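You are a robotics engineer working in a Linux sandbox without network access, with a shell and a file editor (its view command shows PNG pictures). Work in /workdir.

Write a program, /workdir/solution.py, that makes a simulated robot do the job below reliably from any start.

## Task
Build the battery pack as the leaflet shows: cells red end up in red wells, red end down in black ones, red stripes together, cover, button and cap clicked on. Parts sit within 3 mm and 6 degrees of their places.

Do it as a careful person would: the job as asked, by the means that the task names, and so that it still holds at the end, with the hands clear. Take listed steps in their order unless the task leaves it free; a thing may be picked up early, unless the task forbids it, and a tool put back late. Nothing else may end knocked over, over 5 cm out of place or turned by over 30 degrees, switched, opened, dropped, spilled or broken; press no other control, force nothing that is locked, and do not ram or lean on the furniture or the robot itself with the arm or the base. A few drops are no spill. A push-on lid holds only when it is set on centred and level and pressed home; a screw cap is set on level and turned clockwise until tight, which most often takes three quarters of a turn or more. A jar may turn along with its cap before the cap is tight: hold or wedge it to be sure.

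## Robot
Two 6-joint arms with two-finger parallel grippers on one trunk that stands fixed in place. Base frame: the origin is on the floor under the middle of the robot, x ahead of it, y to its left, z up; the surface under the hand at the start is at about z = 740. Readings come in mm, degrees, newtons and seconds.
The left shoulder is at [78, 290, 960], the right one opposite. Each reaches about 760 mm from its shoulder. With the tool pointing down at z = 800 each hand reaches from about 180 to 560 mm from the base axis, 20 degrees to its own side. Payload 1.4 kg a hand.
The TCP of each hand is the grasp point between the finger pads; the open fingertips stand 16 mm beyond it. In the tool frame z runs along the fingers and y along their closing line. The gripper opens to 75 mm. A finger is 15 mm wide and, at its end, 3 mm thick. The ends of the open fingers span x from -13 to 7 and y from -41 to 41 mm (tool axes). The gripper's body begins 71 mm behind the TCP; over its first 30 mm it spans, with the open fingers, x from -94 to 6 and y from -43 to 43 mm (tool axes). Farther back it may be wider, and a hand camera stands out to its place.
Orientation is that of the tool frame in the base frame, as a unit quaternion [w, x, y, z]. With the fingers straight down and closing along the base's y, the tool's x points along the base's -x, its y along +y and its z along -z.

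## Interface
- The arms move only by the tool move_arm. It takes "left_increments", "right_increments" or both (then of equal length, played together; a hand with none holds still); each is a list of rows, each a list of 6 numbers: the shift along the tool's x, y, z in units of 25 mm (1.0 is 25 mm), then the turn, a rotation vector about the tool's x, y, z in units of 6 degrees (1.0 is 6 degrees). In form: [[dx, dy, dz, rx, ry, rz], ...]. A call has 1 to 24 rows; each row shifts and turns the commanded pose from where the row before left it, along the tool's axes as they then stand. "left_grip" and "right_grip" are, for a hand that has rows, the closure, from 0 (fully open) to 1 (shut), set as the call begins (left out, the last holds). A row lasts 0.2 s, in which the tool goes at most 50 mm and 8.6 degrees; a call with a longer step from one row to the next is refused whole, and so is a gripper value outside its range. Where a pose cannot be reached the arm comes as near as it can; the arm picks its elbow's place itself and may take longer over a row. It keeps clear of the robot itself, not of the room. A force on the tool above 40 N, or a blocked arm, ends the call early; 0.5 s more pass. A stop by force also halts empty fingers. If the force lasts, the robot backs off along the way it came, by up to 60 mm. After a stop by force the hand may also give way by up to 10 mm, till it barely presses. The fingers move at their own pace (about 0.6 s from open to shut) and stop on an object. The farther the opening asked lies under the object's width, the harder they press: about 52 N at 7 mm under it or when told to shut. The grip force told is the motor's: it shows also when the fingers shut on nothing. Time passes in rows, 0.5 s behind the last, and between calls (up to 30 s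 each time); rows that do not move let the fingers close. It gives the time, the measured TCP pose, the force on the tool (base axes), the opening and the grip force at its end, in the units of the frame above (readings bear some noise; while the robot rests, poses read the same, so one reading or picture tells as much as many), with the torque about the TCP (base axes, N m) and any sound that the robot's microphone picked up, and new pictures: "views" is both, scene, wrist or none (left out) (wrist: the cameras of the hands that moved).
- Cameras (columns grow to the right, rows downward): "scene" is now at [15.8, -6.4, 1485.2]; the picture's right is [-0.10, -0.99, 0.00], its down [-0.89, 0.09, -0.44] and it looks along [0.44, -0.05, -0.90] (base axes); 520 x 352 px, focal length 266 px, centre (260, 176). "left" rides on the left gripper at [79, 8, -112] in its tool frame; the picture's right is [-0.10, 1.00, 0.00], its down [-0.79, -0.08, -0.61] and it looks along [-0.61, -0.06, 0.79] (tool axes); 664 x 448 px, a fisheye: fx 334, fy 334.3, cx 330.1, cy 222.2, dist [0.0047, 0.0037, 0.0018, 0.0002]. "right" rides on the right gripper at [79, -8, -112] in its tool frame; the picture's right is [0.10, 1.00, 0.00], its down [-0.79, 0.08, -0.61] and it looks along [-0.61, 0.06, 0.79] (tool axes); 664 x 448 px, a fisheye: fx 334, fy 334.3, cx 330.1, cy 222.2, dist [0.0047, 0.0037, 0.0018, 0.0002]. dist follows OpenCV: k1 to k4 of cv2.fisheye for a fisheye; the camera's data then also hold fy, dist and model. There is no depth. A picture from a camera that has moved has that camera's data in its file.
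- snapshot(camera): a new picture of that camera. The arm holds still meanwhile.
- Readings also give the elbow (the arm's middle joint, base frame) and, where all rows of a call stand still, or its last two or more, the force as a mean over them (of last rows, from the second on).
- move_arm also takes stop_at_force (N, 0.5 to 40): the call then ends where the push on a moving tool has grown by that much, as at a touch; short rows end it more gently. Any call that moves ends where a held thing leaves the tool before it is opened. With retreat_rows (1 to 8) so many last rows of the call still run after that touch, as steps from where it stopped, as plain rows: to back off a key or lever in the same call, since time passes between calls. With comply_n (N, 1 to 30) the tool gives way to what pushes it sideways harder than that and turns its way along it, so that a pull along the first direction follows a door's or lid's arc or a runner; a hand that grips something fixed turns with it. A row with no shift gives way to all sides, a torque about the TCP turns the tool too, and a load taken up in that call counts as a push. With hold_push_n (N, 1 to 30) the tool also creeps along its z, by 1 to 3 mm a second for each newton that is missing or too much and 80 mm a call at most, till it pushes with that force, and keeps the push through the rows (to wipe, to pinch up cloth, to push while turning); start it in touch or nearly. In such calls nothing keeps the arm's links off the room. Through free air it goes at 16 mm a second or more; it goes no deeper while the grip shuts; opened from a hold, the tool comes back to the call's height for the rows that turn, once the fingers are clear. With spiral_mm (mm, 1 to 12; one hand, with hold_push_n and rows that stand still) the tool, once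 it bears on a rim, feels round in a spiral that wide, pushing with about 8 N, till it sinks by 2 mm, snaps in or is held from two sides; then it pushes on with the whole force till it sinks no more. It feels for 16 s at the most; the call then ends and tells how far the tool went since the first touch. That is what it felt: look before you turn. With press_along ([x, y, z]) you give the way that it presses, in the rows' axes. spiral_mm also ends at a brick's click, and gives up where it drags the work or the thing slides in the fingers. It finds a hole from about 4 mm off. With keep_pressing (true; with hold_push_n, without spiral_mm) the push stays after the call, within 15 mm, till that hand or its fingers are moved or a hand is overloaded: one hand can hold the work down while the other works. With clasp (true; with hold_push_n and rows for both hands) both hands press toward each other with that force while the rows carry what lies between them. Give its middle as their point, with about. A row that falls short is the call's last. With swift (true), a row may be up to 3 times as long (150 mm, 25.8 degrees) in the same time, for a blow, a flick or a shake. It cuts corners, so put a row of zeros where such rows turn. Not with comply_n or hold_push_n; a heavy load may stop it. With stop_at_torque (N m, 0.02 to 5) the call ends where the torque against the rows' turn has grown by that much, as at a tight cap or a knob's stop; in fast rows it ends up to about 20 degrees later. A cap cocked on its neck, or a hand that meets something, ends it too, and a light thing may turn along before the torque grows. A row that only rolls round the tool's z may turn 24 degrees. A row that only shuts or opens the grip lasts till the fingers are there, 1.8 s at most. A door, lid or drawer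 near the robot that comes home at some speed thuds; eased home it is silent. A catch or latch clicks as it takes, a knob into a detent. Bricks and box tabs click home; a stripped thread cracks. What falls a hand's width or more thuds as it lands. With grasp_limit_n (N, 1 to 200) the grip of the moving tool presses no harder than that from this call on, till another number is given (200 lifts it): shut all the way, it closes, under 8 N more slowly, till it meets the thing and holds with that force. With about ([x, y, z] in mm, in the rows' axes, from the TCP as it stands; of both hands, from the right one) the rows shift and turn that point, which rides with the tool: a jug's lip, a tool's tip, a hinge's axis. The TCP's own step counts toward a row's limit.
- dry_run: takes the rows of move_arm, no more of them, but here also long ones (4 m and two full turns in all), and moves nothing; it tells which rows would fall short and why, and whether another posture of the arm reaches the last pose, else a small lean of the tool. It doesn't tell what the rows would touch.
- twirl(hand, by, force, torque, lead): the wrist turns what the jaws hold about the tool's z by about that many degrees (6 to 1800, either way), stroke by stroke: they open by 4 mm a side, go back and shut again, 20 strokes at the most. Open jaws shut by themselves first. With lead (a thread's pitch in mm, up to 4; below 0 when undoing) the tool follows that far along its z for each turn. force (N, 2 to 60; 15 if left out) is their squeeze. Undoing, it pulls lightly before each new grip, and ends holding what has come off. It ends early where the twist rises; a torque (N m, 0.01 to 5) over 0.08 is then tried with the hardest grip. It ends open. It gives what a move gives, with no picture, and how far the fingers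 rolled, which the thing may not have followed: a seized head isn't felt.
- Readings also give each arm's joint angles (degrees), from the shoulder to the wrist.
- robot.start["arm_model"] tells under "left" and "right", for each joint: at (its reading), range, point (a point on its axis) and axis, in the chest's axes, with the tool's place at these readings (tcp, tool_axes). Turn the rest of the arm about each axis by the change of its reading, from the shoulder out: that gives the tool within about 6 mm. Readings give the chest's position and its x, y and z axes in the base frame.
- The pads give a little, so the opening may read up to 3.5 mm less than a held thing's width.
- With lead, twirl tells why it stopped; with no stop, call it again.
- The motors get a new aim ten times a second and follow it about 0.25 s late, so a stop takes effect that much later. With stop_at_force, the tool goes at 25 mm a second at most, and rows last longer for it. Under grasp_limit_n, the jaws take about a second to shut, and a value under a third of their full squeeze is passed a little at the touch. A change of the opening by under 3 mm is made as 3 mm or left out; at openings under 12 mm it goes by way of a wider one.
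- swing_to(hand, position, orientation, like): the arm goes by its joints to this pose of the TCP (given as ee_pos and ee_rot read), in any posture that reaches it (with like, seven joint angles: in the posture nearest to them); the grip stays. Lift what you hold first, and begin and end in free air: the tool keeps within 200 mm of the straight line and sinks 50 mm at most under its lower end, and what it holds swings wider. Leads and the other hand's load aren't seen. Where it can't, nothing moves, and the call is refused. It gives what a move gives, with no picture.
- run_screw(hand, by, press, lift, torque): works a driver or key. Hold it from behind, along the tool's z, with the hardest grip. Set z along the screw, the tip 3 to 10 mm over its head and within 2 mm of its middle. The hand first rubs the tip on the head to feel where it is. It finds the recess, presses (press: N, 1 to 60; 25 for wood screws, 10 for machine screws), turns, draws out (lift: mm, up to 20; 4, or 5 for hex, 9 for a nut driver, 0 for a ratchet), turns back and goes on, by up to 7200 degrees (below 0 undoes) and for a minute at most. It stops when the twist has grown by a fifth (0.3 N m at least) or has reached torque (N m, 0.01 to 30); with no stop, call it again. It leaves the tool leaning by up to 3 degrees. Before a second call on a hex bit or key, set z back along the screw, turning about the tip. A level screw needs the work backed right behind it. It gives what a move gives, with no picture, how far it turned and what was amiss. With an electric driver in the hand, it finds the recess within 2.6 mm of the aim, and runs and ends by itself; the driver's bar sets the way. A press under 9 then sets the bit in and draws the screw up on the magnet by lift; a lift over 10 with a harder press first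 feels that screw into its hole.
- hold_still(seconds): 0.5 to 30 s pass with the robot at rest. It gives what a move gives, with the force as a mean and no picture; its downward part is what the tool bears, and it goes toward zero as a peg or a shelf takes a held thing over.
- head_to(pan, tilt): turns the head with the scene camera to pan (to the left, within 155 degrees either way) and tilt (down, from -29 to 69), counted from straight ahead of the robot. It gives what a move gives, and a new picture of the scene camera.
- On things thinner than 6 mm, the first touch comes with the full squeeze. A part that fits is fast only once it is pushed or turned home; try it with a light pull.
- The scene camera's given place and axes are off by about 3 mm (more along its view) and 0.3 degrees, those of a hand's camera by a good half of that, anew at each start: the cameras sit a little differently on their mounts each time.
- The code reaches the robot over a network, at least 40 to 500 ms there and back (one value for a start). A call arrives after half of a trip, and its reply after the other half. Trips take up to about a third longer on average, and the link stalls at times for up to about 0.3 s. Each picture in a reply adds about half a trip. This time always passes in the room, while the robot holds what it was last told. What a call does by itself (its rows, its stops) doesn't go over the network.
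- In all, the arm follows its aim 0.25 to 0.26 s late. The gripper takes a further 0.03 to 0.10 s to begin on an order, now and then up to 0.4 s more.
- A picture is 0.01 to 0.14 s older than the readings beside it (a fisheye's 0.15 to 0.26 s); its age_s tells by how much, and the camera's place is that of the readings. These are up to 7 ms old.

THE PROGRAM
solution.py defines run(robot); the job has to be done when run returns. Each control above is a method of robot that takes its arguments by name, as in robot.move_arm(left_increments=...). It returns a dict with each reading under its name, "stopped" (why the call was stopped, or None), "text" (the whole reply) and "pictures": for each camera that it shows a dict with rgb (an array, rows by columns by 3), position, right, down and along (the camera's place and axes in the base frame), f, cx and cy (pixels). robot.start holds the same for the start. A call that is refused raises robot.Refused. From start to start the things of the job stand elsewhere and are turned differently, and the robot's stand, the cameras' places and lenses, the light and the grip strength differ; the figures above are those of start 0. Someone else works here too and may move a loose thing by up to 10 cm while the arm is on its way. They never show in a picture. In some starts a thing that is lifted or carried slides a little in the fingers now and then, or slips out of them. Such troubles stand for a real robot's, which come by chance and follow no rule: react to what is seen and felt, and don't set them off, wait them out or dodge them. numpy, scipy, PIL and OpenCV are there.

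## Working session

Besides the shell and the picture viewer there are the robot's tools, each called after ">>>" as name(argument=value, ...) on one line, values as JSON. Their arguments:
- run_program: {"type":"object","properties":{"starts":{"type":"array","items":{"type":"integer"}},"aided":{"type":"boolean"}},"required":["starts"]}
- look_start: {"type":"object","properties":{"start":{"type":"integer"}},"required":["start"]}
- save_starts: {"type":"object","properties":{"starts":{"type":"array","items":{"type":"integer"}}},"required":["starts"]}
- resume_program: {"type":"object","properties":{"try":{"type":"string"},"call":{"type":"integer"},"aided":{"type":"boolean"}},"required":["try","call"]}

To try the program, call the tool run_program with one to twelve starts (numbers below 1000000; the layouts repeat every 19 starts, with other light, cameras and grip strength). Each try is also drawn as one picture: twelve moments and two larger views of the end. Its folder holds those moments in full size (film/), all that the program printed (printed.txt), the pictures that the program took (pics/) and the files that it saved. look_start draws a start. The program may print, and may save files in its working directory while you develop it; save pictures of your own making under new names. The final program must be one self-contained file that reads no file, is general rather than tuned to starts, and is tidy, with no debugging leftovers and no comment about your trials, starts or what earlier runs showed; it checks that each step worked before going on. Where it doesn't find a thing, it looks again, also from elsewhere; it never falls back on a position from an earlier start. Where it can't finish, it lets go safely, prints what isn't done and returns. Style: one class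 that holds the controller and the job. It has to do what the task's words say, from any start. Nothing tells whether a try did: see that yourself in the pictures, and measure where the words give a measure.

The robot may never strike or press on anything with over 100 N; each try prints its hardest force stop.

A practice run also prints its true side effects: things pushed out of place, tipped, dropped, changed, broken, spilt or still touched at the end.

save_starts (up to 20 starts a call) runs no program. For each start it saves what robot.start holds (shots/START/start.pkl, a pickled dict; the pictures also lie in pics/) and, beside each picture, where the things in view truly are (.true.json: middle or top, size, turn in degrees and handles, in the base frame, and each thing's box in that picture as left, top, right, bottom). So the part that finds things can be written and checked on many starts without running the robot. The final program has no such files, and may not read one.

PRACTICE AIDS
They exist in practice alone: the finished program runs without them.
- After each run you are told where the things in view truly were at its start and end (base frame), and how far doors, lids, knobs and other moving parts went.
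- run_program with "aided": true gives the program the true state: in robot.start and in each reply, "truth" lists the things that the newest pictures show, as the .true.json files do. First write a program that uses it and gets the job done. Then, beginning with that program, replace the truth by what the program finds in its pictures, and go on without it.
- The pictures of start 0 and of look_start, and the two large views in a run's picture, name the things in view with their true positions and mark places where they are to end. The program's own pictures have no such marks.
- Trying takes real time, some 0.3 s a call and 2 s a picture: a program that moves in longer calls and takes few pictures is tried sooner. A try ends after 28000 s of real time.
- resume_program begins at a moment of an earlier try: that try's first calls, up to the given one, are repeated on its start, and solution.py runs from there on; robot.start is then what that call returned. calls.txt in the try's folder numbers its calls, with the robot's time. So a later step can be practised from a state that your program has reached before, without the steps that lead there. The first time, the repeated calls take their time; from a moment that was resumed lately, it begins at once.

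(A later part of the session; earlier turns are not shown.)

```bash
cd /workdir && cat src/l_job.py
```

```text
    # ------------------------------------------------------------ taking and setting down

    def take(self, part, move):
        """Grasps a loose part and lifts it."""
        hand, grasp, part.pose = move.hand, move.grasp, move.taken
        met, _ = stages(grasp, part.pose, move.skew)
        self.attempt, self.focus = (hand, met), part.pose[:3, 3]
        view = self.go_to(hand, met @ shift(z=-BACK_OFF), move.opening)
        for back, cov in ((20, spread(1.5, 1.5, 0.5, 0.7, 0.7, 2)), (0, spread(0.7, 0.7, 0.3, 0.3, 0.3, 1))):
            gone = [part] * (self.refit(part, [view], cov) is False) + self.gone([view])
            if gone:
                self.loose = [t for t in self.loose if t not in gone]
                self.attempt, self.focus = self.attempt if part in gone else None, gone[0].pose[:3, 3]
                raise Setback(f"the {gone[0].model.name} is not where it was")
            met, shut = stages(grasp, part.pose, move.skew)
            if back:
                self.approach(hand, met @ shift(z=-back), 11)
                view = self.look(hand)
        for step, leeway in ((6, 0), (2, 3), (2, 4.5)):
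            if length(self.tool(hand)[:3, 3] - met[:3, 3]) > leeway:
                self.glide(hand, met, step=step)
        miss = twist_between(np.eye(4), inv(met) @ self.tool(hand))
        if length(miss[:3]) < 6:
            self.set_jaws(hand, 0)
        self.loose.remove(part)
        if not -4.5 < self.opening(hand) - grasp.width < 2.5:
            self.set_jaws(hand, move.opening)
            self.glide(hand, met @ shift(z=-BACK_OFF), step=12)
            raise Setback(f"the jaws missed the {part.model.name}")
        miss = moved(np.eye(4), miss * (1, 0, 1, 0, 1, 0))
        in_tool = inv(grasp.held @ miss)
        self.arms[hand].held = Record(model=part.model, grasp=grasp, gripped=in_tool, in_tool=in_tool)
        self.glide(hand, shut @ miss, shift(z=move.lift) @ shut @ miss, look=True)
        self.look(hand)

    def let_go(self, hand, opening):
        """Eases off and opens the jaws."""
        self.arms[hand].held = None
        self.push(hand, np.zeros((1, 3)))
        self.set_jaws(hand, opening)

    def set_down(self, hand, left):
        """Sets the held part down on the board at a given pose."""
        held = self.arms[hand].held
        met, shut = stages(held.grasp, left)
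        rest = shut @ inv(held.grasp.held)
        self.attempt, self.focus = (hand, met), left[:3, 3]
        self.go_to(hand, shift(z=22) @ rest @ inv(held.in_tool))
        self.glide(hand, shift(z=-2.5) @ rest @ inv(held.in_tool), step=5)
        self.let_go(hand, held.grasp.opening)
        met = self.tool(hand) @ inv(shut) @ met
        self.glide(hand, met, met @ shift(z=-BACK_OFF), step=10, look=True)
        part = thing(held.model, left)
        self.loose.append(part)
        if self.refit(part, [self.look(hand)], spread(3, 3, 0.5, 1, 1, 4)) is False:
            self.loose.remove(part)
            raise Setback(f"the {part.model.name} did not stay as it was set down")

    def put_aside(self, hand):
        """Sets the held part down wherever there is room."""
        held = self.arms[hand].held
        spots = free_spots(self.bench.pose, self.obstacles(), np.hypot(*held.model.high[:2]))
        places, costs, tips = resting_places(held.model, spots)
        tools = np.array([stages(held.grasp, place)[0] for place in places])
        costs = costs + TIP_COST * tips + barred_cost(hand, tools, self.barred)
        costs += posture_cost(hand, self.arms[hand].calibration, tools, held.grasp.opening, np.full(len(tools), LIFT))
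        for k in np.argsort(costs)[:np.isfinite(costs).sum()]:
            if np.isfinite(crowding_cost(tools[k, None], held.grasp.opening, self.obstacles(), 1.5)):
                return self.set_down(hand, places[k])
        raise Stuck(f"there is no room to set the {held.model.name} down")

    # ------------------------------------------------------------ putting parts into the pack

    def place_of(self, seat, view=None):
        """Where a seat is now; with a view, after a new measurement of what it sits on."""
        base = next(t for t in self.pack if t.model is seat.base)
        if view and self.refit(base, [view], spread(0.7, 0.7, 0.2, 0.1, 0.1, 0.5)):
            frame = base.pose @ inv(base.seat.place @ base.way_round)
            frame = shift(*frame[:2, 3], self.bench.pose[2, 3]) @ turn("z", heading(frame[:3, 0]))
            for t in self.pack:
                t.pose = frame @ t.seat.place @ t.way_round
        return self.pack[0].pose @ seat.place

    def height_over(self, hand, seat):
        """How far the held part's middle is above where it belongs."""
        carried = self.tool(hand) @ self.arms[hand].held.in_tool
        return (apply(carried, seat.part.middle) - apply(self.place_of(seat), seat.part.middle))[2]

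    def lower(self, hand, seat, aim):
        """Lowers the held part toward its seat in short stretches, as far as it goes. Tells whether it is down."""
        height = self.height_over(hand, seat)
        while True:
            goal = max(height - 16, seat.drop - 3)
            self.glide(hand, aim(height - 2), aim(goal), step=3, look=True)
            self.look(hand)
            height = self.height_over(hand, seat)
            if height > goal + 7 or goal <= seat.drop - 3:
                return height < seat.drop + min(0.55 * seat.rise, 3.5)

    def check_hold(self, hand, tool):
        """A part that has slid in the fingers goes on only if they hold it as before and can follow it to its seat."""
        held, opening = self.arms[hand].held, self.opening(hand)
        if length(twist_between(inv(held.grasp.held), held.in_tool)[3:]) > 6 or opening < held.grasp.width - 4.5:
            cost = posture_cost(hand, self.arms[hand].calibration, tool[None], opening, np.full(1, HOVER))
            if opening < held.grasp.width - 4.5 or np.isinf(cost + crowding_cost(tool[None], opening, self.obstacles(), -3)):
                raise Setback(f"the {held.model.name} has slid too far")

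    def work_in(self, hand, seat, way_round):
        """Brings the held part down into its seat. Where it lands on the rim, it feels round, then aims anew."""
        held, offset = self.arms[hand].held, OFFSETS[0]

        def aim(height, aside=0.0):
            return pose(offset + height * UP + aside * self.pack[0].pose[:3, 0]) @ self.place_of(seat) @ way_round @ inv(held.in_tool)

        self.attempt = hand, aim(seat.drop)
        self.check_hold(hand, aim(seat.drop))
        self.place_of(seat, self.go_to(hand, aim(seat.rise + HOVER, seat.aside)))
        self.check_hold(hand, aim(seat.drop))
        for offset in OFFSETS:
            self.approach(hand, aim(seat.rise + 5, seat.aside), 4)
            self.place_of(seat, self.look(hand))
            if self.lower(hand, seat, aim):
                return
            height = self.height_over(hand, seat)
            self.push(hand, SPIRAL - 3 * UP, aim(height))
            if self.height_over(hand, seat) < min(height, seat.rise) - 1 and self.lower(hand, seat, aim):
                return
            self.glide(hand, aim(seat.rise + 10), step=8)
        raise Setback(f"the {seat.part.name} does not go in")

    def press_home(self, hand):
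        """Bears down, harder each time, until the part clicks."""
        for most in (15, 24, 30):
            if not self.clicked:
                self.push(hand, -np.outer([*np.linspace(4, most, 5), most, most, most, most / 2, 2], UP))

    def press_on(self, part):
        """Presses a part home with shut fingertips."""
        touch = plan_touch(apply(part.pose, part.seat.press), self.obstacles(part), self.calibrations(), self.barred)
        if np.isinf(touch.cost):
            raise Setback(f"the {part.model.name} is out of reach")
        hand, tool = self.attempt = touch.hand, touch.tool
        self.go_to(hand, shift(z=LIFT) @ tool, 0)
        self.glide(hand, shift(z=-1) @ tool, step=4)
        self.press_home(hand)
        self.glide(hand, shift(z=BACK_OFF) @ tool, step=10)

    def sits(self, part, view):
        """Whether a part is seen in its place. In doubt, a picture from elsewhere decides."""
        views, middle = [view], pose(part.model.middle)
        for slack, doubt in ((0.8, 1), (1, 2.5)):
            self.place_of(part.seat, view)
            shown = self.refit(part, views, spread(1, 1, 2, 1.5, 1.5, 1.5) * doubt ** 2)
            error = twist_between(self.place_of(part.seat) @ part.way_round @ middle, part.pose @ middle)
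            if shown and max(length(error[:2]) / 2.5, abs(error[2]) / 2.5, length(error[3:5 + (part.model is not CELL)]) / 4.5) < slack:
                return True
            if slack < 1:
                view = self.look_at(apply(part.pose, part.model.middle), 220, unlike=views) or view
                views.append(view)
        if not shown:
            self.loose.remove(part)
        return False

    def insert(self, seat, move):
        """Works the held part into its seat, lets go, and checks that it sits or has clicked on."""
        hand, held = move.hand, self.arms[move.hand].held
        way_round = inv(shift(z=seat.drop) @ self.place_of(seat)) @ move.left
        self.focus, self.clicked = move.left[:3, 3], False
        self.work_in(hand, seat, way_round)
        if seat.press and length(apply(inv(held.in_tool), PADS)[:2]) < 15:
            self.press_home(hand)
        self.let_go(hand, held.grasp.width + SNUG)
        self.glide(hand, self.tool(hand) @ shift(z=-BACK_OFF), step=10, look=True)
        part = thing(seat.part, self.place_of(seat) @ way_round, seat=seat, way_round=way_round)
        self.loose.append(part)
        view = self.look(hand)
        if not (seat.press and self.clicked or self.sits(part, view)):
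            raise Setback(f"the {seat.part.name} does not sit in its place")
        if seat.press and not self.clicked:
            self.press_on(part)
        if seat.press and not self.clicked:
            self.unclicked = part
            raise Setback(f"the {seat.part.name} did not click")
        part.pose = self.place_of(seat) @ way_round
        self.loose.remove(part)
        self.pack.append(part)

    # ------------------------------------------------------------ the job

    def plan(self, seat, goal):
        """The part that is easiest to bring to a seat, with its first move. One that lies loose on the pack comes first."""
        parts = [t for t in self.loose if t.model is seat.part]
        on_pack = [t for t in parts if (abs(apply(inv(self.pack[0].pose) @ t.pose, t.model.middle)) < TRAY.high + (5, 5, 200)).all()]
        alike = [t for t in parts if t.pose[2, 2] * goal.pose[2, 2] > 0.5]
        for some, cramped in ((on_pack, True), (alike, False), (parts, False), (parts, True)):
            plans = [(part, plan_moves(part, goal, self.obstacles(part), self.bench.pose, self.calibrations(), self.barred,
                                       max(LIFT, (seat.rise + 8) * (part in on_pack)), cramped)) for part in some]
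            if any(moves for _, moves in plans):
                return min(((part, moves[0]) for part, moves in plans if moves), key=lambda plan: plan[1].cost)
        return None, None

    def advance(self, seat):
        """Makes the next move toward filling a seat. Tells whether it is filled."""
        goal = Record(pose=shift(z=seat.drop) @ self.place_of(seat), rise=seat.rise - seat.drop)
        for part in self.loose:
            if part.model is seat.part is BUTTON:
                self.find_top(part)
        part, move = self.plan(seat, goal)
        if move is None:
            for part in [t for t in self.loose if t.model is seat.part]:
                self.focus, self.barred = part.pose[:3, 3], self.barred[1:]
                self.loose.remove(part)
            raise Setback(f"no {seat.part.name} can be taken")
        self.take(part, move)
        if move.seats:
            self.insert(seat, move)
        else:
            self.set_down(move.hand, move.left)
        return move.seats

    def recover(self, near_first):
        """Empties the hands and finds what is missing."""
        for hand, arm in self.arms.items():
            if arm.held:
                self.put_aside(hand)
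        if near_first:
            self.search_near(self.focus)
        if self.missing():
            self.search_everywhere()

    def install(self, seat):
        """Brings a part to its seat, and tries in other ways after each setback."""
        troubled = False
        for count in range(1, 13):
            try:
                self.attempt = None
                if troubled:
                    self.recover(near_first=count % 4 > 0)
                troubled = False
                if self.advance(seat):
                    return
            except (Setback, self.robot.Refused, np.linalg.LinAlgError):
                troubled = True
                self.barred += [self.attempt] if self.attempt else []
        raise Stuck(f"the {seat.part.name} could not be put in its place")

    def withdraw(self):
        """Sets down whatever is held, and takes both arms aside."""
        for hand, arm in self.arms.items():
            for _ in range(3):
                try:
                    if arm.held:
                        self.put_aside(hand)
                except (Setback, Stuck):
                    self.barred += [self.attempt] if self.attempt else []
            if arm.held:
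                self.let_go(hand, arm.held.grasp.opening)
        for hand, arm in self.arms.items():
            if not arm.parked:
                self.park(hand)

    def build(self):
        try:
            self.find_furniture()
            self.search_everywhere()
            for seat in SEATS:
                self.install(seat)
        except Exception as reason:
            print(f"Stopped: {reason}. Not in place:", ", ".join(seat.part.name for seat in SEATS[len(self.pack[1:]):]))
        finally:
            self.withdraw()


def run(robot):
    PackBuilder(robot).build()
```

```bash
cd /workdir && cat src/k_robot.py
```

```text
# ---------------------------------------------------------------- the controller

UNMODELLED = spread(0.6, 0.6, 0.6, 0.2, 0.2, 0.2)
PARKED = np.array([-25.0, -22, 122, 78, 90, -25])
PADS = (0, 0, TIP - 4)  # where the fingers bear on a part
PAD_POINTS = [(x, 0, TIP - z) for x in (-6, 0, 6) for z in (0, 5, 10)]
SPIRAL = np.vstack([apply(turn("z", 60 * np.arange(22)), (1, 0, 0)) * np.linspace(0.6, 2.8, 22)[:, None], np.zeros((2, 3))])
OFFSETS = apply(turn("z", [0, 0, 0, 120, 240, 60, 180, 300]), (1, 0, 0)) * np.c_[[0, 0, 1.3, 1.3, 1.3, 2.3, 2.3, 2.3]]


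class Setback(Exception):
    """A step has failed; it may be tried in another way."""


class Stuck(Exception):
    """The job cannot go on."""


class PackBuilder:
    def __init__(self, robot):
        self.robot, self.reading = robot, robot.start
        self.arms = {hand: Record(command=self.read_pose(hand), droop=np.zeros(6), friction=FRICTION, bias=np.zeros(3),
                                  parked=False, held=None, calibration=UNCALIBRATED,
                                  cov=np.diag(CALIBRATION_SIGMA ** 2), sightings=[], nudge=np.eye(4),
                                  mount=inv(self.read_pose(hand)) @ make_view(robot.start["pictures"][hand]).pose,
                                  gain=np.ones(3, np.float32))
                     for hand in HANDS}
        self.bench, self.fixtures, self.furniture, self.pack, self.loose = None, None, [], [], []
        self.attempt, self.barred = None, []  # the hand and tool pose that are being tried, and those that have failed
        self.focus, self.survey = None, []  # where a missing part is sought first, and the last views of the whole bench
        self.clicked, self.unclicked = False, None  # whether a click was heard, and the part that sat but gave none

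    # ------------------------------------------------------------ readings

    def order(self, control, **arguments):
        """Calls one of the robot's controls, keeps its readings and listens for a click."""
        reply = getattr(self.robot, control)(**arguments)
        self.clicked |= any(sound in str(reply.get("heard")) for sound in ("snap", "click"))
        self.reading = reply if "clock" in reply else self.reading
        return reply

    def read_pose(self, hand):
        w, *vector = self.reading[hand + "_ee_rot"]
        return pose(self.reading[hand + "_ee_pos"], Rotation.from_quat([*vector, w]).as_matrix())

    def joints(self, hand):
        return joints_for(hand, self.read_pose(hand))

    def opening(self, hand):
        return max(0.0, self.reading[hand + "_width"])

    def tool(self, hand):
        """The true pose of the tool."""
        return true_tool(hand, self.arms[hand].calibration, self.joints(hand)) @ self.arms[hand].nudge

    def joints_to(self, hand, tool):
        return readings_for(hand, self.arms[hand].calibration, tool @ inv(self.arms[hand].nudge))

    def calibrations(self):
        return {hand: arm.calibration for hand, arm in self.arms.items()}

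    def things(self, *but):
        return [t for t in self.furniture + self.pack + self.loose if t not in but]

    def obstacles(self, *but):
        return self.things(*but) + [self.fixtures]

    # ------------------------------------------------------------ moving

    def play(self, commands, opening=None, look=False):
        """Sends joint angles, one set for each row, to one hand or both. Tells whether all rows ran."""
        rows = {}
        for hand, joints in commands.items():
            last, rows[hand] = self.arms[hand].command, []
            for T in tool_at(hand, joints):
                for step in line_between(last, T, 48, 8.3):
                    rows[hand].append((twist_between(np.eye(4), inv(last) @ step) / np.repeat([25, 6], 3), step))
                    last = step
        count = max(map(len, rows.values())) + 2 * look
        for first in range(0, count, 24):
            arguments = {"views": "wrist" if look and first + 24 >= count else "none"}
            for hand, all_rows in rows.items():
                some = (all_rows + [(np.zeros(6), all_rows[-1][1])] * count)[first:min(first + 24, count)]
                arguments[hand + "_increments"] = [row.round(6).tolist() for row, _ in some]
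                self.arms[hand].command = some[-1][1]
                if opening is not None:
                    arguments[hand + "_grip"] = float(np.clip(1 - opening / 75, 0, 1))
            reply = self.order("move_arm", **arguments)
            stopped = reply["stopped"] or ""
            if stopped or "out of reach" in reply["text"]:
                for hand in commands:
                    self.focus = self.tool(hand)[:3, 3]
                    self.anchor(hand)
                    if "left the tool" in stopped and self.arms[hand].held:
                        self.lose(hand)
                return False
        return True

    def anchor(self, hand):
        """Makes the arm's present pose its commanded one."""
        self.arms[hand].command = self.read_pose(hand)
        try:
            self.order("swing_to", hand=hand, position=self.reading[hand + "_ee_pos"],
                       orientation=self.reading[hand + "_ee_rot"], like=self.reading[hand + "_joint angles"])
        except self.robot.Refused:
            pass

    def follow(self, hand, joints, opening=None, look=False):
        """Leads the joints through the given angles, each ahead of its droop and friction, and learns both."""
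        arm = self.arms[hand]
        leads = [np.clip((joints_for(hand, arm.command) - arm.droop - self.joints(hand)) / arm.friction, -1, 1)]
        for change in np.diff(np.vstack([self.joints(hand), joints]), axis=0):
            leads.append(np.clip(leads[-1] + change / 0.08, -1, 1))
        arm.parked = False
        done = self.play({hand: joints + arm.droop + arm.friction * leads[1:]}, opening, look)
        miss, error = self.read_pose(hand)[:3, 3] - tool_at(hand, joints[-1])[:3, 3], joints[-1] - self.joints(hand)
        if done and length(miss) < 7 and miss[2] < 2.5:
            arm.droop = np.clip(arm.droop + 0.12 * error, -0.8, 0.8)
            arm.friction = np.clip(arm.friction + 0.05 * error * leads[-1], 0.4 * FRICTION, 2 * FRICTION)
        return done

    def glide(self, hand, *tools, step=8, opening=None, look=False):
        """Moves the tool in straight lines through the given poses."""
        poses = [line_between(a, b, step, step / 2) for a, b in zip((self.tool(hand), *tools), tools)]
        return self.follow(hand, self.joints_to(hand, pose(self.arms[hand].bias) @ np.vstack(poses)), opening, look)

    def approach(self, hand, tool, step):
        """Glides toward the work through free air. What the tool clearly misses by is made up for until it travels on."""
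        arm = self.arms[hand]
        self.glide(hand, tool, step=step, look=True)
        miss = (self.tool(hand) - tool)[:3, 3]
        arm.bias = np.clip(arm.bias - 0.6 * unit(miss) * max(0, length(miss) - 1.2), -3, 3)

    def push(self, hand, forces, tool=None):
        """Bears on what the fingers touch with one force for each row, by commanding the soft joints beyond it."""
        q = self.joints(hand) if tool is None else self.joints_to(hand, pose(self.arms[hand].bias) @ tool)
        frames = joint_frames(hand, q)
        beyond = np.degrees(torques(hand, frames, apply(frames[-1], PADS), forces) / STIFFNESS)
        self.play({hand: q + self.arms[hand].droop + beyond})

    def set_jaws(self, hand, opening):
        self.play({hand: joints_for(hand, self.arms[hand].command)[None]}, opening)

    def travel(self, hand, joints, opening=None, look=False):
        """Goes through free air to the given joint angles, with the other arm out of the way. An empty hand keeps high."""
        arm, other = self.arms[hand], HANDS[hand == "left"]
        if not self.arms[other].parked and joints is not PARKED:
            self.park(other)
        arm.bias, width = np.zeros(3), max(self.opening(hand), opening or 0)
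        cloud = np.vstack([hand_cloud(width), *([part_cloud(arm.held.model, arm.held.in_tool)] if arm.held else [])])
        lowest = self.bench.pose[2, 3] + (0 if arm.held else 95)
        for leeway in (7, 12, 12):
            path = find_path(hand, arm.calibration, self.joints(hand), joints, cloud, width, self.obstacles(), lowest)
            done = self.follow(hand, paced(path), opening, look)
            if length(tool_at(hand, joints)[:3, 3] - self.read_pose(hand)[:3, 3]) < leeway:
                return True
            if done:
                self.anchor(hand)
            if arm.held:
                self.look(hand)
        return False

    def go_to(self, hand, tool, opening=None):
        """Travels to a tool pose and looks."""
        if not self.travel(hand, self.joints_to(hand, tool), opening, look=True):
            raise Setback("the arm did not get there")
        return self.look(hand)

    def park(self, hand):
        self.travel(hand, PARKED)
        self.arms[hand].parked = True

    # ------------------------------------------------------------ looking

    def picture(self, hand):
        pictures = self.reading["pictures"]
        return pictures.pop(hand) if hand in pictures else self.order("snapshot", camera=hand)["pictures"][hand]

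    def find_mount(self, hand, picture):
        """The fingers in the picture tell how the camera sits on the hand."""
        arm, (*fingers, palm) = self.arms[hand], hand_things(np.eye(4), self.opening(hand))
        cov = spread(0.9, 0.9, 3, 0.03, 0.03, 0.03, axes=arm.mount)
        fit = fit_camera(make_view(picture, arm.mount), fingers, [palm], cov, reaches=(10, 6, 3))
        arm.mount = fit.pose if fit.support > 0.5 else arm.mount

    def look(self, hand):
        """A picture of the hand's camera. It tells the camera's true pose, and how a part lies in the fingers."""
        arm, q = self.arms[hand], self.joints(hand)
        view = make_view(self.picture(hand), self.tool(hand) @ arm.mount)
        view.blockers, view.gain = hand_things(self.tool(hand), self.opening(hand)), arm.gain
        if arm.held:
            self.see_grip(hand, view)
        view = from_elsewhere(view, true_tool(hand, arm.calibration, q) @ arm.mount)
        motion = camera_motion(hand, arm.calibration, q, arm.mount)
        marks, strain = [self.bench, *self.pack], length(arm.command[:3, 3] - self.read_pose(hand)[:3, 3])
        unmodelled = UNMODELLED * max(1, strain / 6) ** 2
        fit = find_camera(view, marks, self.things(*marks), motion @ arm.cov @ motion.T + unmodelled)
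        if fit.support > 0.55 and fit.count > 30:
            weight = np.linalg.inv(np.linalg.inv(fit.information + 1e-6 * np.eye(6)) + unmodelled)
            arm.sightings.append(Record(q=q, camera=fit.pose, weight=weight))
            arm.calibration, arm.cov = calibrate(hand, arm.calibration, arm.sightings, arm.mount)
            view = from_elsewhere(view, fit.pose)
        arm.nudge = inv(true_tool(hand, arm.calibration, q)) @ view.pose @ inv(arm.mount)
        balance(view, self.things())
        arm.gain = view.gain
        return view

    def lose(self, hand):
        name, self.arms[hand].held = self.arms[hand].held.model.name, None
        self.focus, self.attempt = self.tool(hand)[:3, 3], None
        raise Setback(f"the {name} slipped out")

    def see_grip(self, hand, view):
        """Measures the held part's pose in the fingers: near to how it was gripped, unless the picture clearly says otherwise."""
        held, tool, others = self.arms[hand].held, self.tool(hand), self.things()
        lever = apply(tool @ held.in_tool, held.model.middle) - apply(tool, PADS)
        sunk, fit, slid = inv(tool) @ shift(z=-10) @ tool @ held.in_tool, None, False
        for start, scale, enough in ((held.gripped, 0.6, 0.72), (held.in_tool, 1.5, 0.72), (held.in_tool, 4, 0.6), (sunk, 5, 0)):
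            cov = spread(scale, 0.3 * scale, 0.8 * scale, 0.6 * scale, 2.2 * scale, 0.6 * scale, axes=tool, lever=lever)
            trial = fit_things([thing(held.model, tool @ start)], [view], others, cov, True, (4, 3, 2))
            at_pads = distance_to(apply(tool, PAD_POINTS), [thing(held.model, trial.pose)], 10).min() < 2.5
            if fit is None or at_pads and trial.support > fit.support + 0.07 and not presence(
                    thing(held.model, trial.pose), view, others, [thing(held.model, fit.pose)]) < 0.5:
                fit, slid = trial, fit is not None
            if fit.support > enough:
                break
        unseen = held.grasp.width < THIN and fit.support < 0.6 and presence(thing(held.model, fit.pose), view, others) < 0.4
        if unseen or self.opening(hand) < min(held.grasp.width - 4.5, 3):
            self.lose(hand)
        if fit.support > 0.45:
            held.in_tool = moved(held.in_tool, twist_between(held.in_tool, inv(tool) @ fit.pose) * (1 if slid else 0.6))
            held.gripped = held.in_tool if slid else held.gripped
        view.blockers.append(thing(held.model, tool @ held.in_tool))

    def refit(self, part, views, cov):
        """Measures a part's pose anew. Tells whether the pictures show it there; None if it is hidden."""
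        others = self.things(part)
        fit = fit_things([part], views, others, cov, True, (4, 3, 2))
        share = mean_presence(thing(part.model, fit.pose), views, others)
        if fit.count < 25 and np.isnan(share):
            return None
        shown = bool(fit.support > (0.4 if share > 0.8 else 0.72 if share <= 0.55 else 0.5))
        part.pose = fit.pose if shown else part.pose
        return shown

    def look_at(self, point, distance=300, hands=HANDS, unlike=(), side=None):
        """A picture of a point from where a hand gets easily: from a given side, or not from where the given views were taken."""
        options = []
        for hand in hands:
            tools, cost = viewpoints(hand, self.arms[hand].mount, point, distance)
            q, eyes = self.joints_to(hand, tools), apply(tools, self.arms[hand].mount[:3, 3])
            cost = cost + np.maximum(0, -SIDE[hand] * point[1] / 40) + 2 * self.arms[hand].parked
            cost += 20 * (cast(self.furniture, point + 20 * UP, unit(eyes - point)).depth < distance)
            cost += 0 if side is None else (angle_between(eyes - point, side) / 6) ** 2
            for view in unlike:
                cost += 12 * np.exp(-(angle_between(eyes - point, view.pose[:3, 3] - point) / 20) ** 2)
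            options += [(cost[k], hand, tools[k], q[k]) for k in np.flatnonzero((range_left(q) > 4) & (body_room(hand, q, 0) > 12))]
        for _, hand, tool, q in sorted(options, key=lambda option: option[0]):
            if clearance(tool, hand_cloud(0), self.obstacles()) > 25 and self.travel(hand, q, opening=0, look=True):
                return self.look(hand)
        return None

    # ------------------------------------------------------------ finding

    def find_furniture(self):
        """With both arms aside, the head camera finds the bench and the leaflet."""
        for hand in HANDS:
            self.find_mount(hand, self.reading["pictures"].pop(hand))
        self.play({hand: np.linspace(self.joints(hand), PARKED, 9)[1:] for hand in HANDS})
        for hand in HANDS:
            self.anchor(hand)
            self.arms[hand].parked = True
        for pan, tilt in ((0, 62), (15, 55), (-15, 55), (0, 68), (0, 45)):
            view = make_view(self.order("head_to", pan=pan, tilt=tilt)["pictures"]["scene"])
            fit = find_bench(view, 740 + BOARD_HEIGHT)
            if fit.support > 0.6:
                break
        else:
            raise Stuck("the bench is not to be seen")
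        self.bench, self.fixtures, self.focus = thing(BENCH, fit.pose), thing(FIXTURES, fit.pose), fit.pose[:3, 3]
        self.pack = [thing(TRAY, fit.pose, seat=TRAY_SEAT, way_round=np.eye(4))]
        self.furniture = [self.bench, thing(LEAFLET, find_leaflet(view, fit.pose).pose), thing(TRUNK, np.eye(4)),
                          *(thing(shape, fit.pose) for shape in (GROUND, STAND, SURROUNDINGS))]

    def missing(self):
        """The models of the parts whose whereabouts are not known."""
        wanted = [seat.part for seat in SEATS]
        for t in self.pack[1:] + self.loose + [arm.held for arm in self.arms.values() if arm.held]:
            wanted.remove(t.model)
        return wanted

    def gone(self, views, within=330):
        """The loose parts that the views show to be no longer where they were."""
        def is_gone(part):
            near, others = [view for view in views if length(view.pose[:3, 3] - part.pose[:3, 3]) < within], self.things(part)
            return mean_presence(part, near, others) < 0.45 and fit_things([part], near, others, UNMODELLED).support < 0.55

        return [part for part in self.loose if is_gone(part)]

    def search(self, views):
        """Forgets the parts that are gone and looks in the views for the missing ones, the large ones first."""
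        gone = self.gone(views, 450)
        self.loose = [part for part in self.loose if part not in gone]
        for group in ((COVER, CIRCUIT), (COVER, CIRCUIT, CRADLE, CELL), (), (), None):
            wanted = [shape for shape in self.missing() if not group or shape in group]
            if wanted and (group is None or len(self.missing()) > 3):
                self.loose += find_parts(wanted, views, self.things(), self.bench.pose, thorough=group is None)

    def search_near(self, point):
        views = []
        while self.missing() and len(views) < 4:
            view = self.look_at(point * (1, 1, 0) + UP * self.bench.pose[2, 3], unlike=views)
            if view is None:
                break
            views.append(view)
            if len(views) > 1:
                self.search(views)

    def search_everywhere(self):
        """Pictures of the whole bench, each half by the hand on its side, and from other angles than last time."""
        spots = ((70, -70), (110, -170), (280, -170), (430, -130), (380, 50), (230, 60), (60, 60))
        views = [self.look_at(apply(self.bench.pose, (-SIDE[hand] * x, y, 0)), hands=[hand], unlike=self.survey)
                 for hand in HANDS for x, y in spots]
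        self.survey = [view for view in views if view]
        self.search(self.survey)

    def find_top(self, button):
        """The button's long faces are alike but for the ribs on its top. Turns its frame to the likeliest of them."""
        rolls = pose(BUTTON.middle) @ turn("y", np.arange(0, 360, 90)) @ pose(-BUTTON.middle)
        scores = np.full(4, np.nan)
        for corner in sorted((button.pose @ turn("y", np.arange(45, 360, 90)))[:, :3, 2], key=lambda corner: corner[0]):
            if corner[2] > -0.3 and not (scores > 3.2).any():
                view = self.look_at(apply(button.pose, BUTTON.middle), 175, side=unit(corner * (1, 1, 0)) + UP)
                if view and self.refit(button, [view], spread(1.5, 1.5, 0.5, 0.7, 0.7, 2)):
                    scores = np.fmax(scores, [ribbing(thing(BUTTON, T), view, self.things(button)) for T in button.pose @ rolls])
        merit = np.nan_to_num(np.maximum(scores - 2.2, -1.2)) + (-3 if button is self.unclicked else 1.5, 0, -0.2, 0)
        button.pose, self.unclicked = button.pose @ rolls[merit.argmax()], None
```

```bash
cd /workdir && cat src/a_geom.py src/b_solid.py src/c_parts.py
```

```text
"""Builds the battery pack of the leaflet with two arms and their hand cameras.

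Every part is a small solid model. Pictures are matched to these models by colour and by edges, which gives
the true pose of the hand, of the part to take, of the part in the fingers and of the pack built so far.
A planner picks the hand, the grasp and any stops on the way for a new grip; after each placing a picture
tells whether the part sits. Lengths are in mm, angles in degrees, poses are 4 x 4 matrices in the base frame.
"""
import cv2
import numpy as np
from scipy.spatial import ConvexHull
from scipy.spatial.transform import Rotation


class Record:
    """A bundle of named values."""

    def __init__(self, **values):
        vars(self).update(values)


# ---------------------------------------------------------------- poses (single, or arrays of them)

UP = np.array([0.0, 0.0, 1.0])


def pose(position=(0, 0, 0), rotation=np.eye(3)):
    T = np.zeros(np.broadcast_shapes(np.shape(position)[:-1], np.shape(rotation)[:-2]) + (4, 4))
    T[..., :3, :3], T[..., :3, 3], T[..., 3, 3] = rotation, position, 1
    return T


def shift(x=0.0, y=0.0, z=0.0):
    return pose(np.stack(np.broadcast_arrays(x, y, z), -1))


def turn(axis, angle):
    i, j = {"x": (1, 2), "y": (2, 0), "z": (0, 1)}[axis]
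    T = pose(np.zeros(np.shape(angle) + (3,)))
    T[..., i, i] = T[..., j, j] = np.cos(np.radians(angle))
    T[..., j, i] = np.sin(np.radians(angle))
    T[..., i, j] = -T[..., j, i]
    return T


def inv(T):
    back = np.swapaxes(T[..., :3, :3], -1, -2)
    return pose(-(back @ T[..., :3, 3:])[..., 0], back)


def apply(T, points):
    points = np.asarray(points, float)
    return points @ np.swapaxes(T[..., :3, :3], -1, -2) + (T[..., None, :3, 3] if points.ndim > 1 else T[..., :3, 3])


def length(v):
    return np.linalg.norm(v, axis=-1)


def unit(v):
    return v / (length(v)[..., None] + 1e-12)


def angle_between(a, b):
    return np.degrees(np.arccos(np.clip((unit(a) * unit(b)).sum(-1), -1, 1)))


def heading(v):
    return np.degrees(np.arctan2(v[..., 1], v[..., 0]))


def moved(T, twist):
    """T shifted by a twist's first three numbers and turned about its own origin by the rest, in base axes."""
    twist = np.asarray(twist, float)
    turned = Rotation.from_rotvec(np.radians(twist[..., 3:])).as_matrix() @ T[..., :3, :3]
    return pose(T[..., :3, 3] + twist[..., :3], turned)


def twist_between(A, B):
    """The twist that takes pose A to pose B."""
    turned = Rotation.from_matrix(B[..., :3, :3] @ np.swapaxes(A[..., :3, :3], -1, -2)).as_rotvec()
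    return np.concatenate([B[..., :3, 3] - A[..., :3, 3], np.degrees(turned)], -1)


def line_between(A, B, step, turn_step=6.0):
    """Poses from just after A to B, evenly spaced."""
    twist = twist_between(A, B)
    count = int(np.ceil(max(length(twist[:3]) / step, length(twist[3:]) / turn_step, 1e-6)))
    return moved(A, np.outer(np.arange(1, count + 1) / count, twist))


def spread(*sigmas, axes=np.eye(4), lever=(0, 0, 0)):
    """The covariance of a twist whose sigmas are given along the axes of a pose, felt at the end of a lever."""
    both = np.kron(np.eye(2), axes[:3, :3])
    both[:3, 3:] = np.radians(np.cross(axes[:3, :3].T, lever).T)
    return both @ np.diag(np.square(np.array(sigmas, float))) @ both.T


# ---------------------------------------------------------------- solid models

SIDE_LIGHT = np.array([0.58, 0.54, 0.45])  # on an upright face, as a share of the light on a level one


def rect(long, wide, radius=0.0, at=(0, 0)):
    """A rectangle's outline, anticlockwise, with rounded corners if a radius is given."""
    angles = np.radians([0, 22.5, 45, 67.5, 90] if radius else [0])
    return np.array([(at[0] + sx * (long / 2 - radius) + radius * np.cos(a + k * np.pi / 2),
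                      at[1] + sy * (wide / 2 - radius) + radius * np.sin(a + k * np.pi / 2))
                     for k, (sx, sy) in enumerate([(1, 1), (-1, 1), (-1, -1), (1, -1)]) for a in angles])


def disc(diameter, at=(0, 0), sides=20):
    angles = np.arange(sides) * 2 * np.pi / sides
    return np.c_[np.cos(angles), np.sin(angles)] * diameter / (1 + np.cos(np.pi / sides)) + at


def loft(low, high, colour, holes=(), shiny=False):
    """The convex solid between two outlines of equally many points, less its convex holes."""
    n, corners = len(low), np.vstack([low, high])
    middle = corners.mean(0)
    low_next, high_next = np.roll(low, -1, 0), np.roll(high, -1, 0)
    normals = np.vstack([np.cross(high_next - low, high - low_next),
                         np.cross(low - middle, low_next - middle).sum(0),
                         np.cross(high - middle, high_next - middle).sum(0)])
    on_face = np.vstack([low, low[0], high[0]])
    normals = unit(normals) * np.sign(((on_face - middle) * normals).sum(1))[:, None]
    side = np.arange(n)
    return Record(normals=normals, offsets=(corners @ normals.T).max(0), corners=corners, middle=middle,
                  radius=np.linalg.norm(corners - middle, axis=1).max(), colour=np.array(colour, float),
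                  holes=holes, shiny=shiny, painted=False,
                  starts=np.vstack([low, high, low]), ends=np.vstack([low_next, high_next, high]),
                  faces=np.c_[np.r_[side, side, side], np.r_[[n] * n, [n + 1] * n, (side - 1) % n]])


def prism(outline, z0, z1, colour, holes=(), shiny=False, frame=np.eye(4)):
    low, high = (apply(frame, np.c_[outline, np.full(len(outline), z)]) for z in (z0, z1))
    return loft(low, high, colour, holes, shiny)


def patch(outline, z, colour, shiny=False, frame=np.eye(4)):
    """A mark painted on a face."""
    mark = prism(outline, z - 0.05, z + 0.05, colour, shiny=shiny, frame=frame)
    top = slice(len(outline), 2 * len(outline))
    mark.starts, mark.ends, mark.faces, mark.painted = mark.starts[top], mark.ends[top], mark.faces[top], True
    return mark


def side_patches(outline, half_width, colour):
    """The same mark on both long sides; the outline is given in x and z."""
    return [patch(outline * [1, s], half_width, colour, frame=turn("x", 90 * s)) for s in (1, -1)]


def model(solids, step=2.0, **facts):
    """A rigid thing made of solids, with points strung along all their edges."""
    columns = []
    for solid in solids:
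        for piece in (solid, *solid.holes):
            along = piece.ends - piece.starts
            counts = np.ceil(np.linalg.norm(along, axis=1) / step - 0.377).astype(int)
            edge = np.repeat(np.arange(len(counts)), counts)
            share = np.concatenate([(np.arange(n) + 0.5) / max(n, 1) for n in counts])
            columns.append((piece.starts[edge] + along[edge] * share[:, None], unit(along)[edge],
                            piece.normals[piece.faces[edge]], np.full(len(edge), piece is not solid)))
    points, tangents, normals, hollow = (np.concatenate(c) for c in zip(*columns))
    corners = np.vstack([s.corners for s in solids])
    low, high = corners.min(0), corners.max(0)
    return Record(solids=solids, points=points, tangents=tangents, normals=normals, hollow=hollow,
                  corners=corners, low=low, high=high, middle=(low + high) / 2,
                  radius=np.linalg.norm(high - low) / 2, **facts)


def near_ray(origin, rays, middle, radius):
    way = middle - origin
    reach = way @ way - radius ** 2
    return np.flatnonzero(rays @ way > np.sqrt(reach)) if reach > 0 else np.arange(len(rays))


def crossing(solid, origin, rays):
    """Where rays enter and leave a convex solid, and by which faces."""
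    slope = rays @ solid.normals.T
    slope[slope == 0] = 1e-12
    t = (solid.offsets - solid.normals @ origin) / slope
    entering, leaving = np.where(slope < 0, t, -np.inf), np.where(slope > 0, t, np.inf)
    face_in, face_out, rows = entering.argmax(1), leaving.argmin(1), np.arange(len(rays))
    return entering[rows, face_in], leaving[rows, face_out], face_in, face_out


def cast(things, origin, rays, favoured=0):
    """What the rays meet first: its distance, index among the things, shaded colour and shine.

    The first so many things are favoured: they show even where they sink a little into the others.
    """
    n = len(rays)
    hit = Record(depth=np.full(n, np.inf), thing=np.full(n, -1), colour=np.full((n, 3), 90.0),
                 shiny=np.zeros(n, bool))
    for index, thing in enumerate(things):
        near = near_ray(origin, rays, apply(thing.pose, thing.model.middle), thing.model.radius)
        if not len(near):
            continue
        start, local = apply(inv(thing.pose), origin), rays[near] @ thing.pose[:3, :3]
        slack = 4.0 * (index >= favoured) * (hit.thing >= 0) * (hit.thing < favoured)
        for solid in thing.model.solids:
            k = near_ray(start, local, solid.middle, solid.radius)
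            if not len(k):
                continue
            t, end, face, _ = crossing(solid, start, local[k])
            keep = (t < end) & (t > 0) & (t < hit.depth[near[k]])
            k, t, end = k[keep], t[keep], end[keep]
            normal, colour = solid.normals[face[keep]], np.tile(solid.colour, (len(k), 1))
            for hole in solid.holes:
                h = near_ray(start, local[k], hole.middle, hole.radius)
                t0, t1, _, face = crossing(hole, start, local[k[h]])
                inside = (t0 <= t[h] + 0.5) & (t[h] < t1) & (t0 < t1)
                h = h[inside]
                t[h], normal[h], colour[h] = t1[inside], -hole.normals[face[inside]], hole.colour
            keep = (t < end) & (t < hit.depth[near[k]] - slack[near[k]])
            k = near[k[keep]]
            sky = np.clip(normal[keep] @ thing.pose[2, :3], -0.3, 1)[:, None]
            hit.depth[k], hit.thing[k], hit.shiny[k] = t[keep], index, solid.shiny
            hit.colour[k] = colour[keep] * (sky + (1 - sky) * SIDE_LIGHT)
    return hit


# ---------------------------------------------------------------- the things on the bench
# A part's frame has its origin in the middle of its foot and x along the pack, with the red end at -x.

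BOARD, TABLE, OAK, PAPER = (215, 195, 150), (118, 93, 68), (186, 146, 95), (225, 218, 200)
SLATE, BLACK, WHITE, WELL, DARK = (80, 85, 92), (57, 57, 56), (232, 228, 208), (122, 108, 104), (20, 20, 20)
RED, GREEN, LACQUER, STRIPE, TEAL = (215, 78, 64), (100, 150, 93), (62, 132, 77), (225, 92, 78), (50, 90, 90)
COPPER, YELLOW, ORANGE, STEEL, LABEL = (155, 88, 44), (215, 175, 45), (238, 128, 50), (175, 175, 175), (200, 175, 115)
TAB = (130, 55, 30)

BOARD_SIZE, BOARD_MIDDLE, BOARD_HEIGHT = (800, 290), (0, -30), 12
RACK_HOLES = [(-240 + 50 * i, -75 + 27 * j) for i in range(-2, 3) for j in (-1, 1)]
PITCH = 21.5
WELLS = [(PITCH * i, PITCH * j / 2, i % 2 == 0) for j in (1, -1) for i in range(2, -3, -1)]  # x, y, whether it is red
PINS = ((-32.2, -21), (52.5, 21))
POCKETS = ((-43, 16.1), (-10.75, 37.5), (32.25, 37.5))  # x of each bus bar, and its length

GROUND = model([prism(rect(1200, 785, at=(60, 162)), -50, -BOARD_HEIGHT, TABLE)], step=1000)
BENCH = model([prism(rect(*BOARD_SIZE, at=BOARD_MIDDLE), -BOARD_HEIGHT, 0, BOARD),
               prism(rect(140.3, 76.1, 10.6), 0, 6.8, OAK, [prism(rect(122, 57.8, 3), 0.2, 6.81, DARK)]),
               prism(rect(236, 88, at=(-240, -75)), 0, 17.8, OAK,
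                     [prism(disc(19.8, at, 12), 0.5, 17.81, (100, 75, 45)) for at in RACK_HOLES])], step=5)
FIXTURES = model([*BENCH.solids[1:], prism(rect(112, 49, at=(165, -115)), 0, 9, OAK)], step=1000)
LEAFLET = model([prism(rect(297, 420, at=(148.5, 0)), -3, 0, PAPER, frame=turn("y", -60))], step=8)
SURROUNDINGS = model([prism(rect(100, 2000, at=(720, 0)), -50, 900, STEEL),  # the walls to the right and behind
                      prism(rect(2000, 100, at=(0, 610)), -50, 900, STEEL),
                      loft(np.c_[disc(216, (542, 138), 10), np.full(10, -12)],  # a heap of cloth
                           np.c_[disc(130, (545, 135), 10), np.full(10, 120)], TEAL)], step=1000)
STAND = model([prism(rect(3000, 3000), -50, -BOARD_HEIGHT - 0.5, STEEL)], step=1000)
FLOORS = (GROUND, BENCH, STAND)
TRUNK = model([prism(rect(400, 860, at=(-40, 0)), 845, 860, BLACK),  # the robot's shelf and the feet of its arms, in the base frame
               *(prism(disc(90, (60, y), 8), 860, 1000, BLACK) for y in (-300, 300))], step=1000)
TRAY = model([prism(rect(119.5, 55.2, 3.8), 0, 14.2, SLATE, [prism(rect(112.1, 47.7, 2), 3.3, 14.21, SLATE)]),
              *side_patches(rect(12.3, 9.4, at=(-49.8, 9.5)), 27.6, RED)])
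CRADLE = model([prism(rect(112.3, 48.1, 4), 0, 24.6, WHITE,
                      [prism(disc(18.3, (x, y)), 3, 24.61, WELL) for x, y, _ in WELLS]),
                *(mark for x, _, red in WELLS[:5]
                  for mark in side_patches(rect(16, 8.5, at=(x, 20.2)), 24.05, RED if red else BLACK))])
CELL = model([prism(disc(18), 0, 58, GREEN), prism(disc(18), 58, 65, RED), patch(disc(7.2, sides=12), 65, STEEL, True),
              patch(disc(14, sides=12), 0, STEEL, True, turn("x", 180))], step=1.3)
CARRIER = model([prism(rect(112, 47.6, 3.3), 0, 10.7, BLACK),
                 prism(rect(107, 42.3), 10.7, 13.3, BLACK,
                       [prism(rect(size + 2.8, 39.3, at=(x, 0)), 10.6, 13.31, BLACK) for x, size in POCKETS]),
                 patch(rect(2, 35.6, at=(-55, 0)), 13.3, RED), *side_patches(rect(12.3, 10.6, at=(-46, 5.4)), 23.8, RED),
                 *(patch(disc(8.5, (x, y), 12), 10.7, STEEL) for x, y, _ in WELLS),
                 *(prism(disc(5.2, (x, s * y), 8), 10.7, 24.7, BLACK) for x, y in PINS for s in (-1, 1)),
                 *(prism(disc(3, at, 6), 24.7, 28.7, BLACK) for at in PINS)])
NARROW_BAR, WIDE_BAR = (model([prism(rect(size, 36.4), 0, 0.6, COPPER, shiny=True),
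                               prism(rect(13.7, 1.2), 0.6, 12.6, TAB, shiny=True)], step=1.3) for size in (16.1, 37.5))
CIRCUIT = model([prism(rect(111.8, 48.9), 0, 1.2, LACQUER, [prism(disc(3.8, at, 10), -0.01, 1.21, DARK) for at in PINS], True),
                 prism(rect(25.3, 25.4, at=(-11, 0)), 1.2, 17.4, BLACK), patch(rect(10.2, 38.3, at=(-48.8, 0)), 1.2, STRIPE),
                 *(patch(rect(20.2, 1.8, at=(-11, y)), 17.4, LABEL) for y in (-9, -3, 3, 9)),
                 *(prism(rect(a, b, at=(x, y)), 1.2, 1.7, BLACK) for a, b, x, y in (
                     (6, 12, -35, 4), (10, 10, 16, 8), (8, 6, 16, -10), (8, 6, 32, -9), (12, 4, 34, 9), (4, 14, 45, 0)))])
COVER = model([prism(rect(120.1, 57, 4), 0, 79, SLATE, [prism(rect(116, 53), -0.01, 79.01, DARK)]),
               prism(rect(120, 56.8), 79, 81, SLATE, [prism(rect(29, 29, at=(-11, 0)), 78.99, 81.01, DARK)]),
               *(prism(rect(77.4, 5.8, at=(-17.1, y)), 81, 85.6, BLACK) for y in (-23, 23)),
               prism(rect(21.6, 30.9, 3, (42.4, 0)), 81, 86, BLACK, [prism(rect(17.1, 24.7, 1, (42.4, 0)), 80.9, 86.01, BLACK)]),
               *side_patches(rect(12.3, 78.2, at=(-50.1, 39.1)), 28.5, RED),
               *side_patches(rect(62, 15.3, at=(8, 41.6)), 28.5, LABEL)])
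CAP = model([prism(rect(34, 34, 3.3), 0, 12.7, YELLOW)], step=1.3)
BUTTON = model([prism(rect(16.1, 23.9, 2.2), 0, 15.5, ORANGE)], step=1.0)
RIB_PITCH = 4.0  # three low ribs run along the button's top

# The hand, in the tool frame. A finger's sections: z, front and back in x, thickness.
FINGER_SECTIONS = ((15.1, 6.2, -5.9, 2.7), (-11.4, 6.1, -25.8, 7.5), (-50.5, 6.2, -48.1, 23.6), (-66, 6.2, -56, 23.6))


def finger(side):
    cuts = [np.array([(front, 0, z), (front, side * thick, z), (back, side * thick, z), (back, 0, z)])
            for z, front, back, thick in FINGER_SECTIONS]
    return model([loft(a, b, BLACK) for a, b in zip(cuts, cuts[1:])], step=1.0)


FINGERS = {side: finger(side) for side in (-1, 1)}
PALM = model([prism(rect(110, 140, at=(-44, 0)), -130, -61, BLACK)], step=100)


def thing(shape, T, **facts):
    return Record(model=shape, pose=T, **facts)


def hand_things(tool, opening):
    return [thing(FINGERS[s], tool @ shift(y=s * opening / 2)) for s in (-1, 1)] + [thing(PALM, tool)]
```

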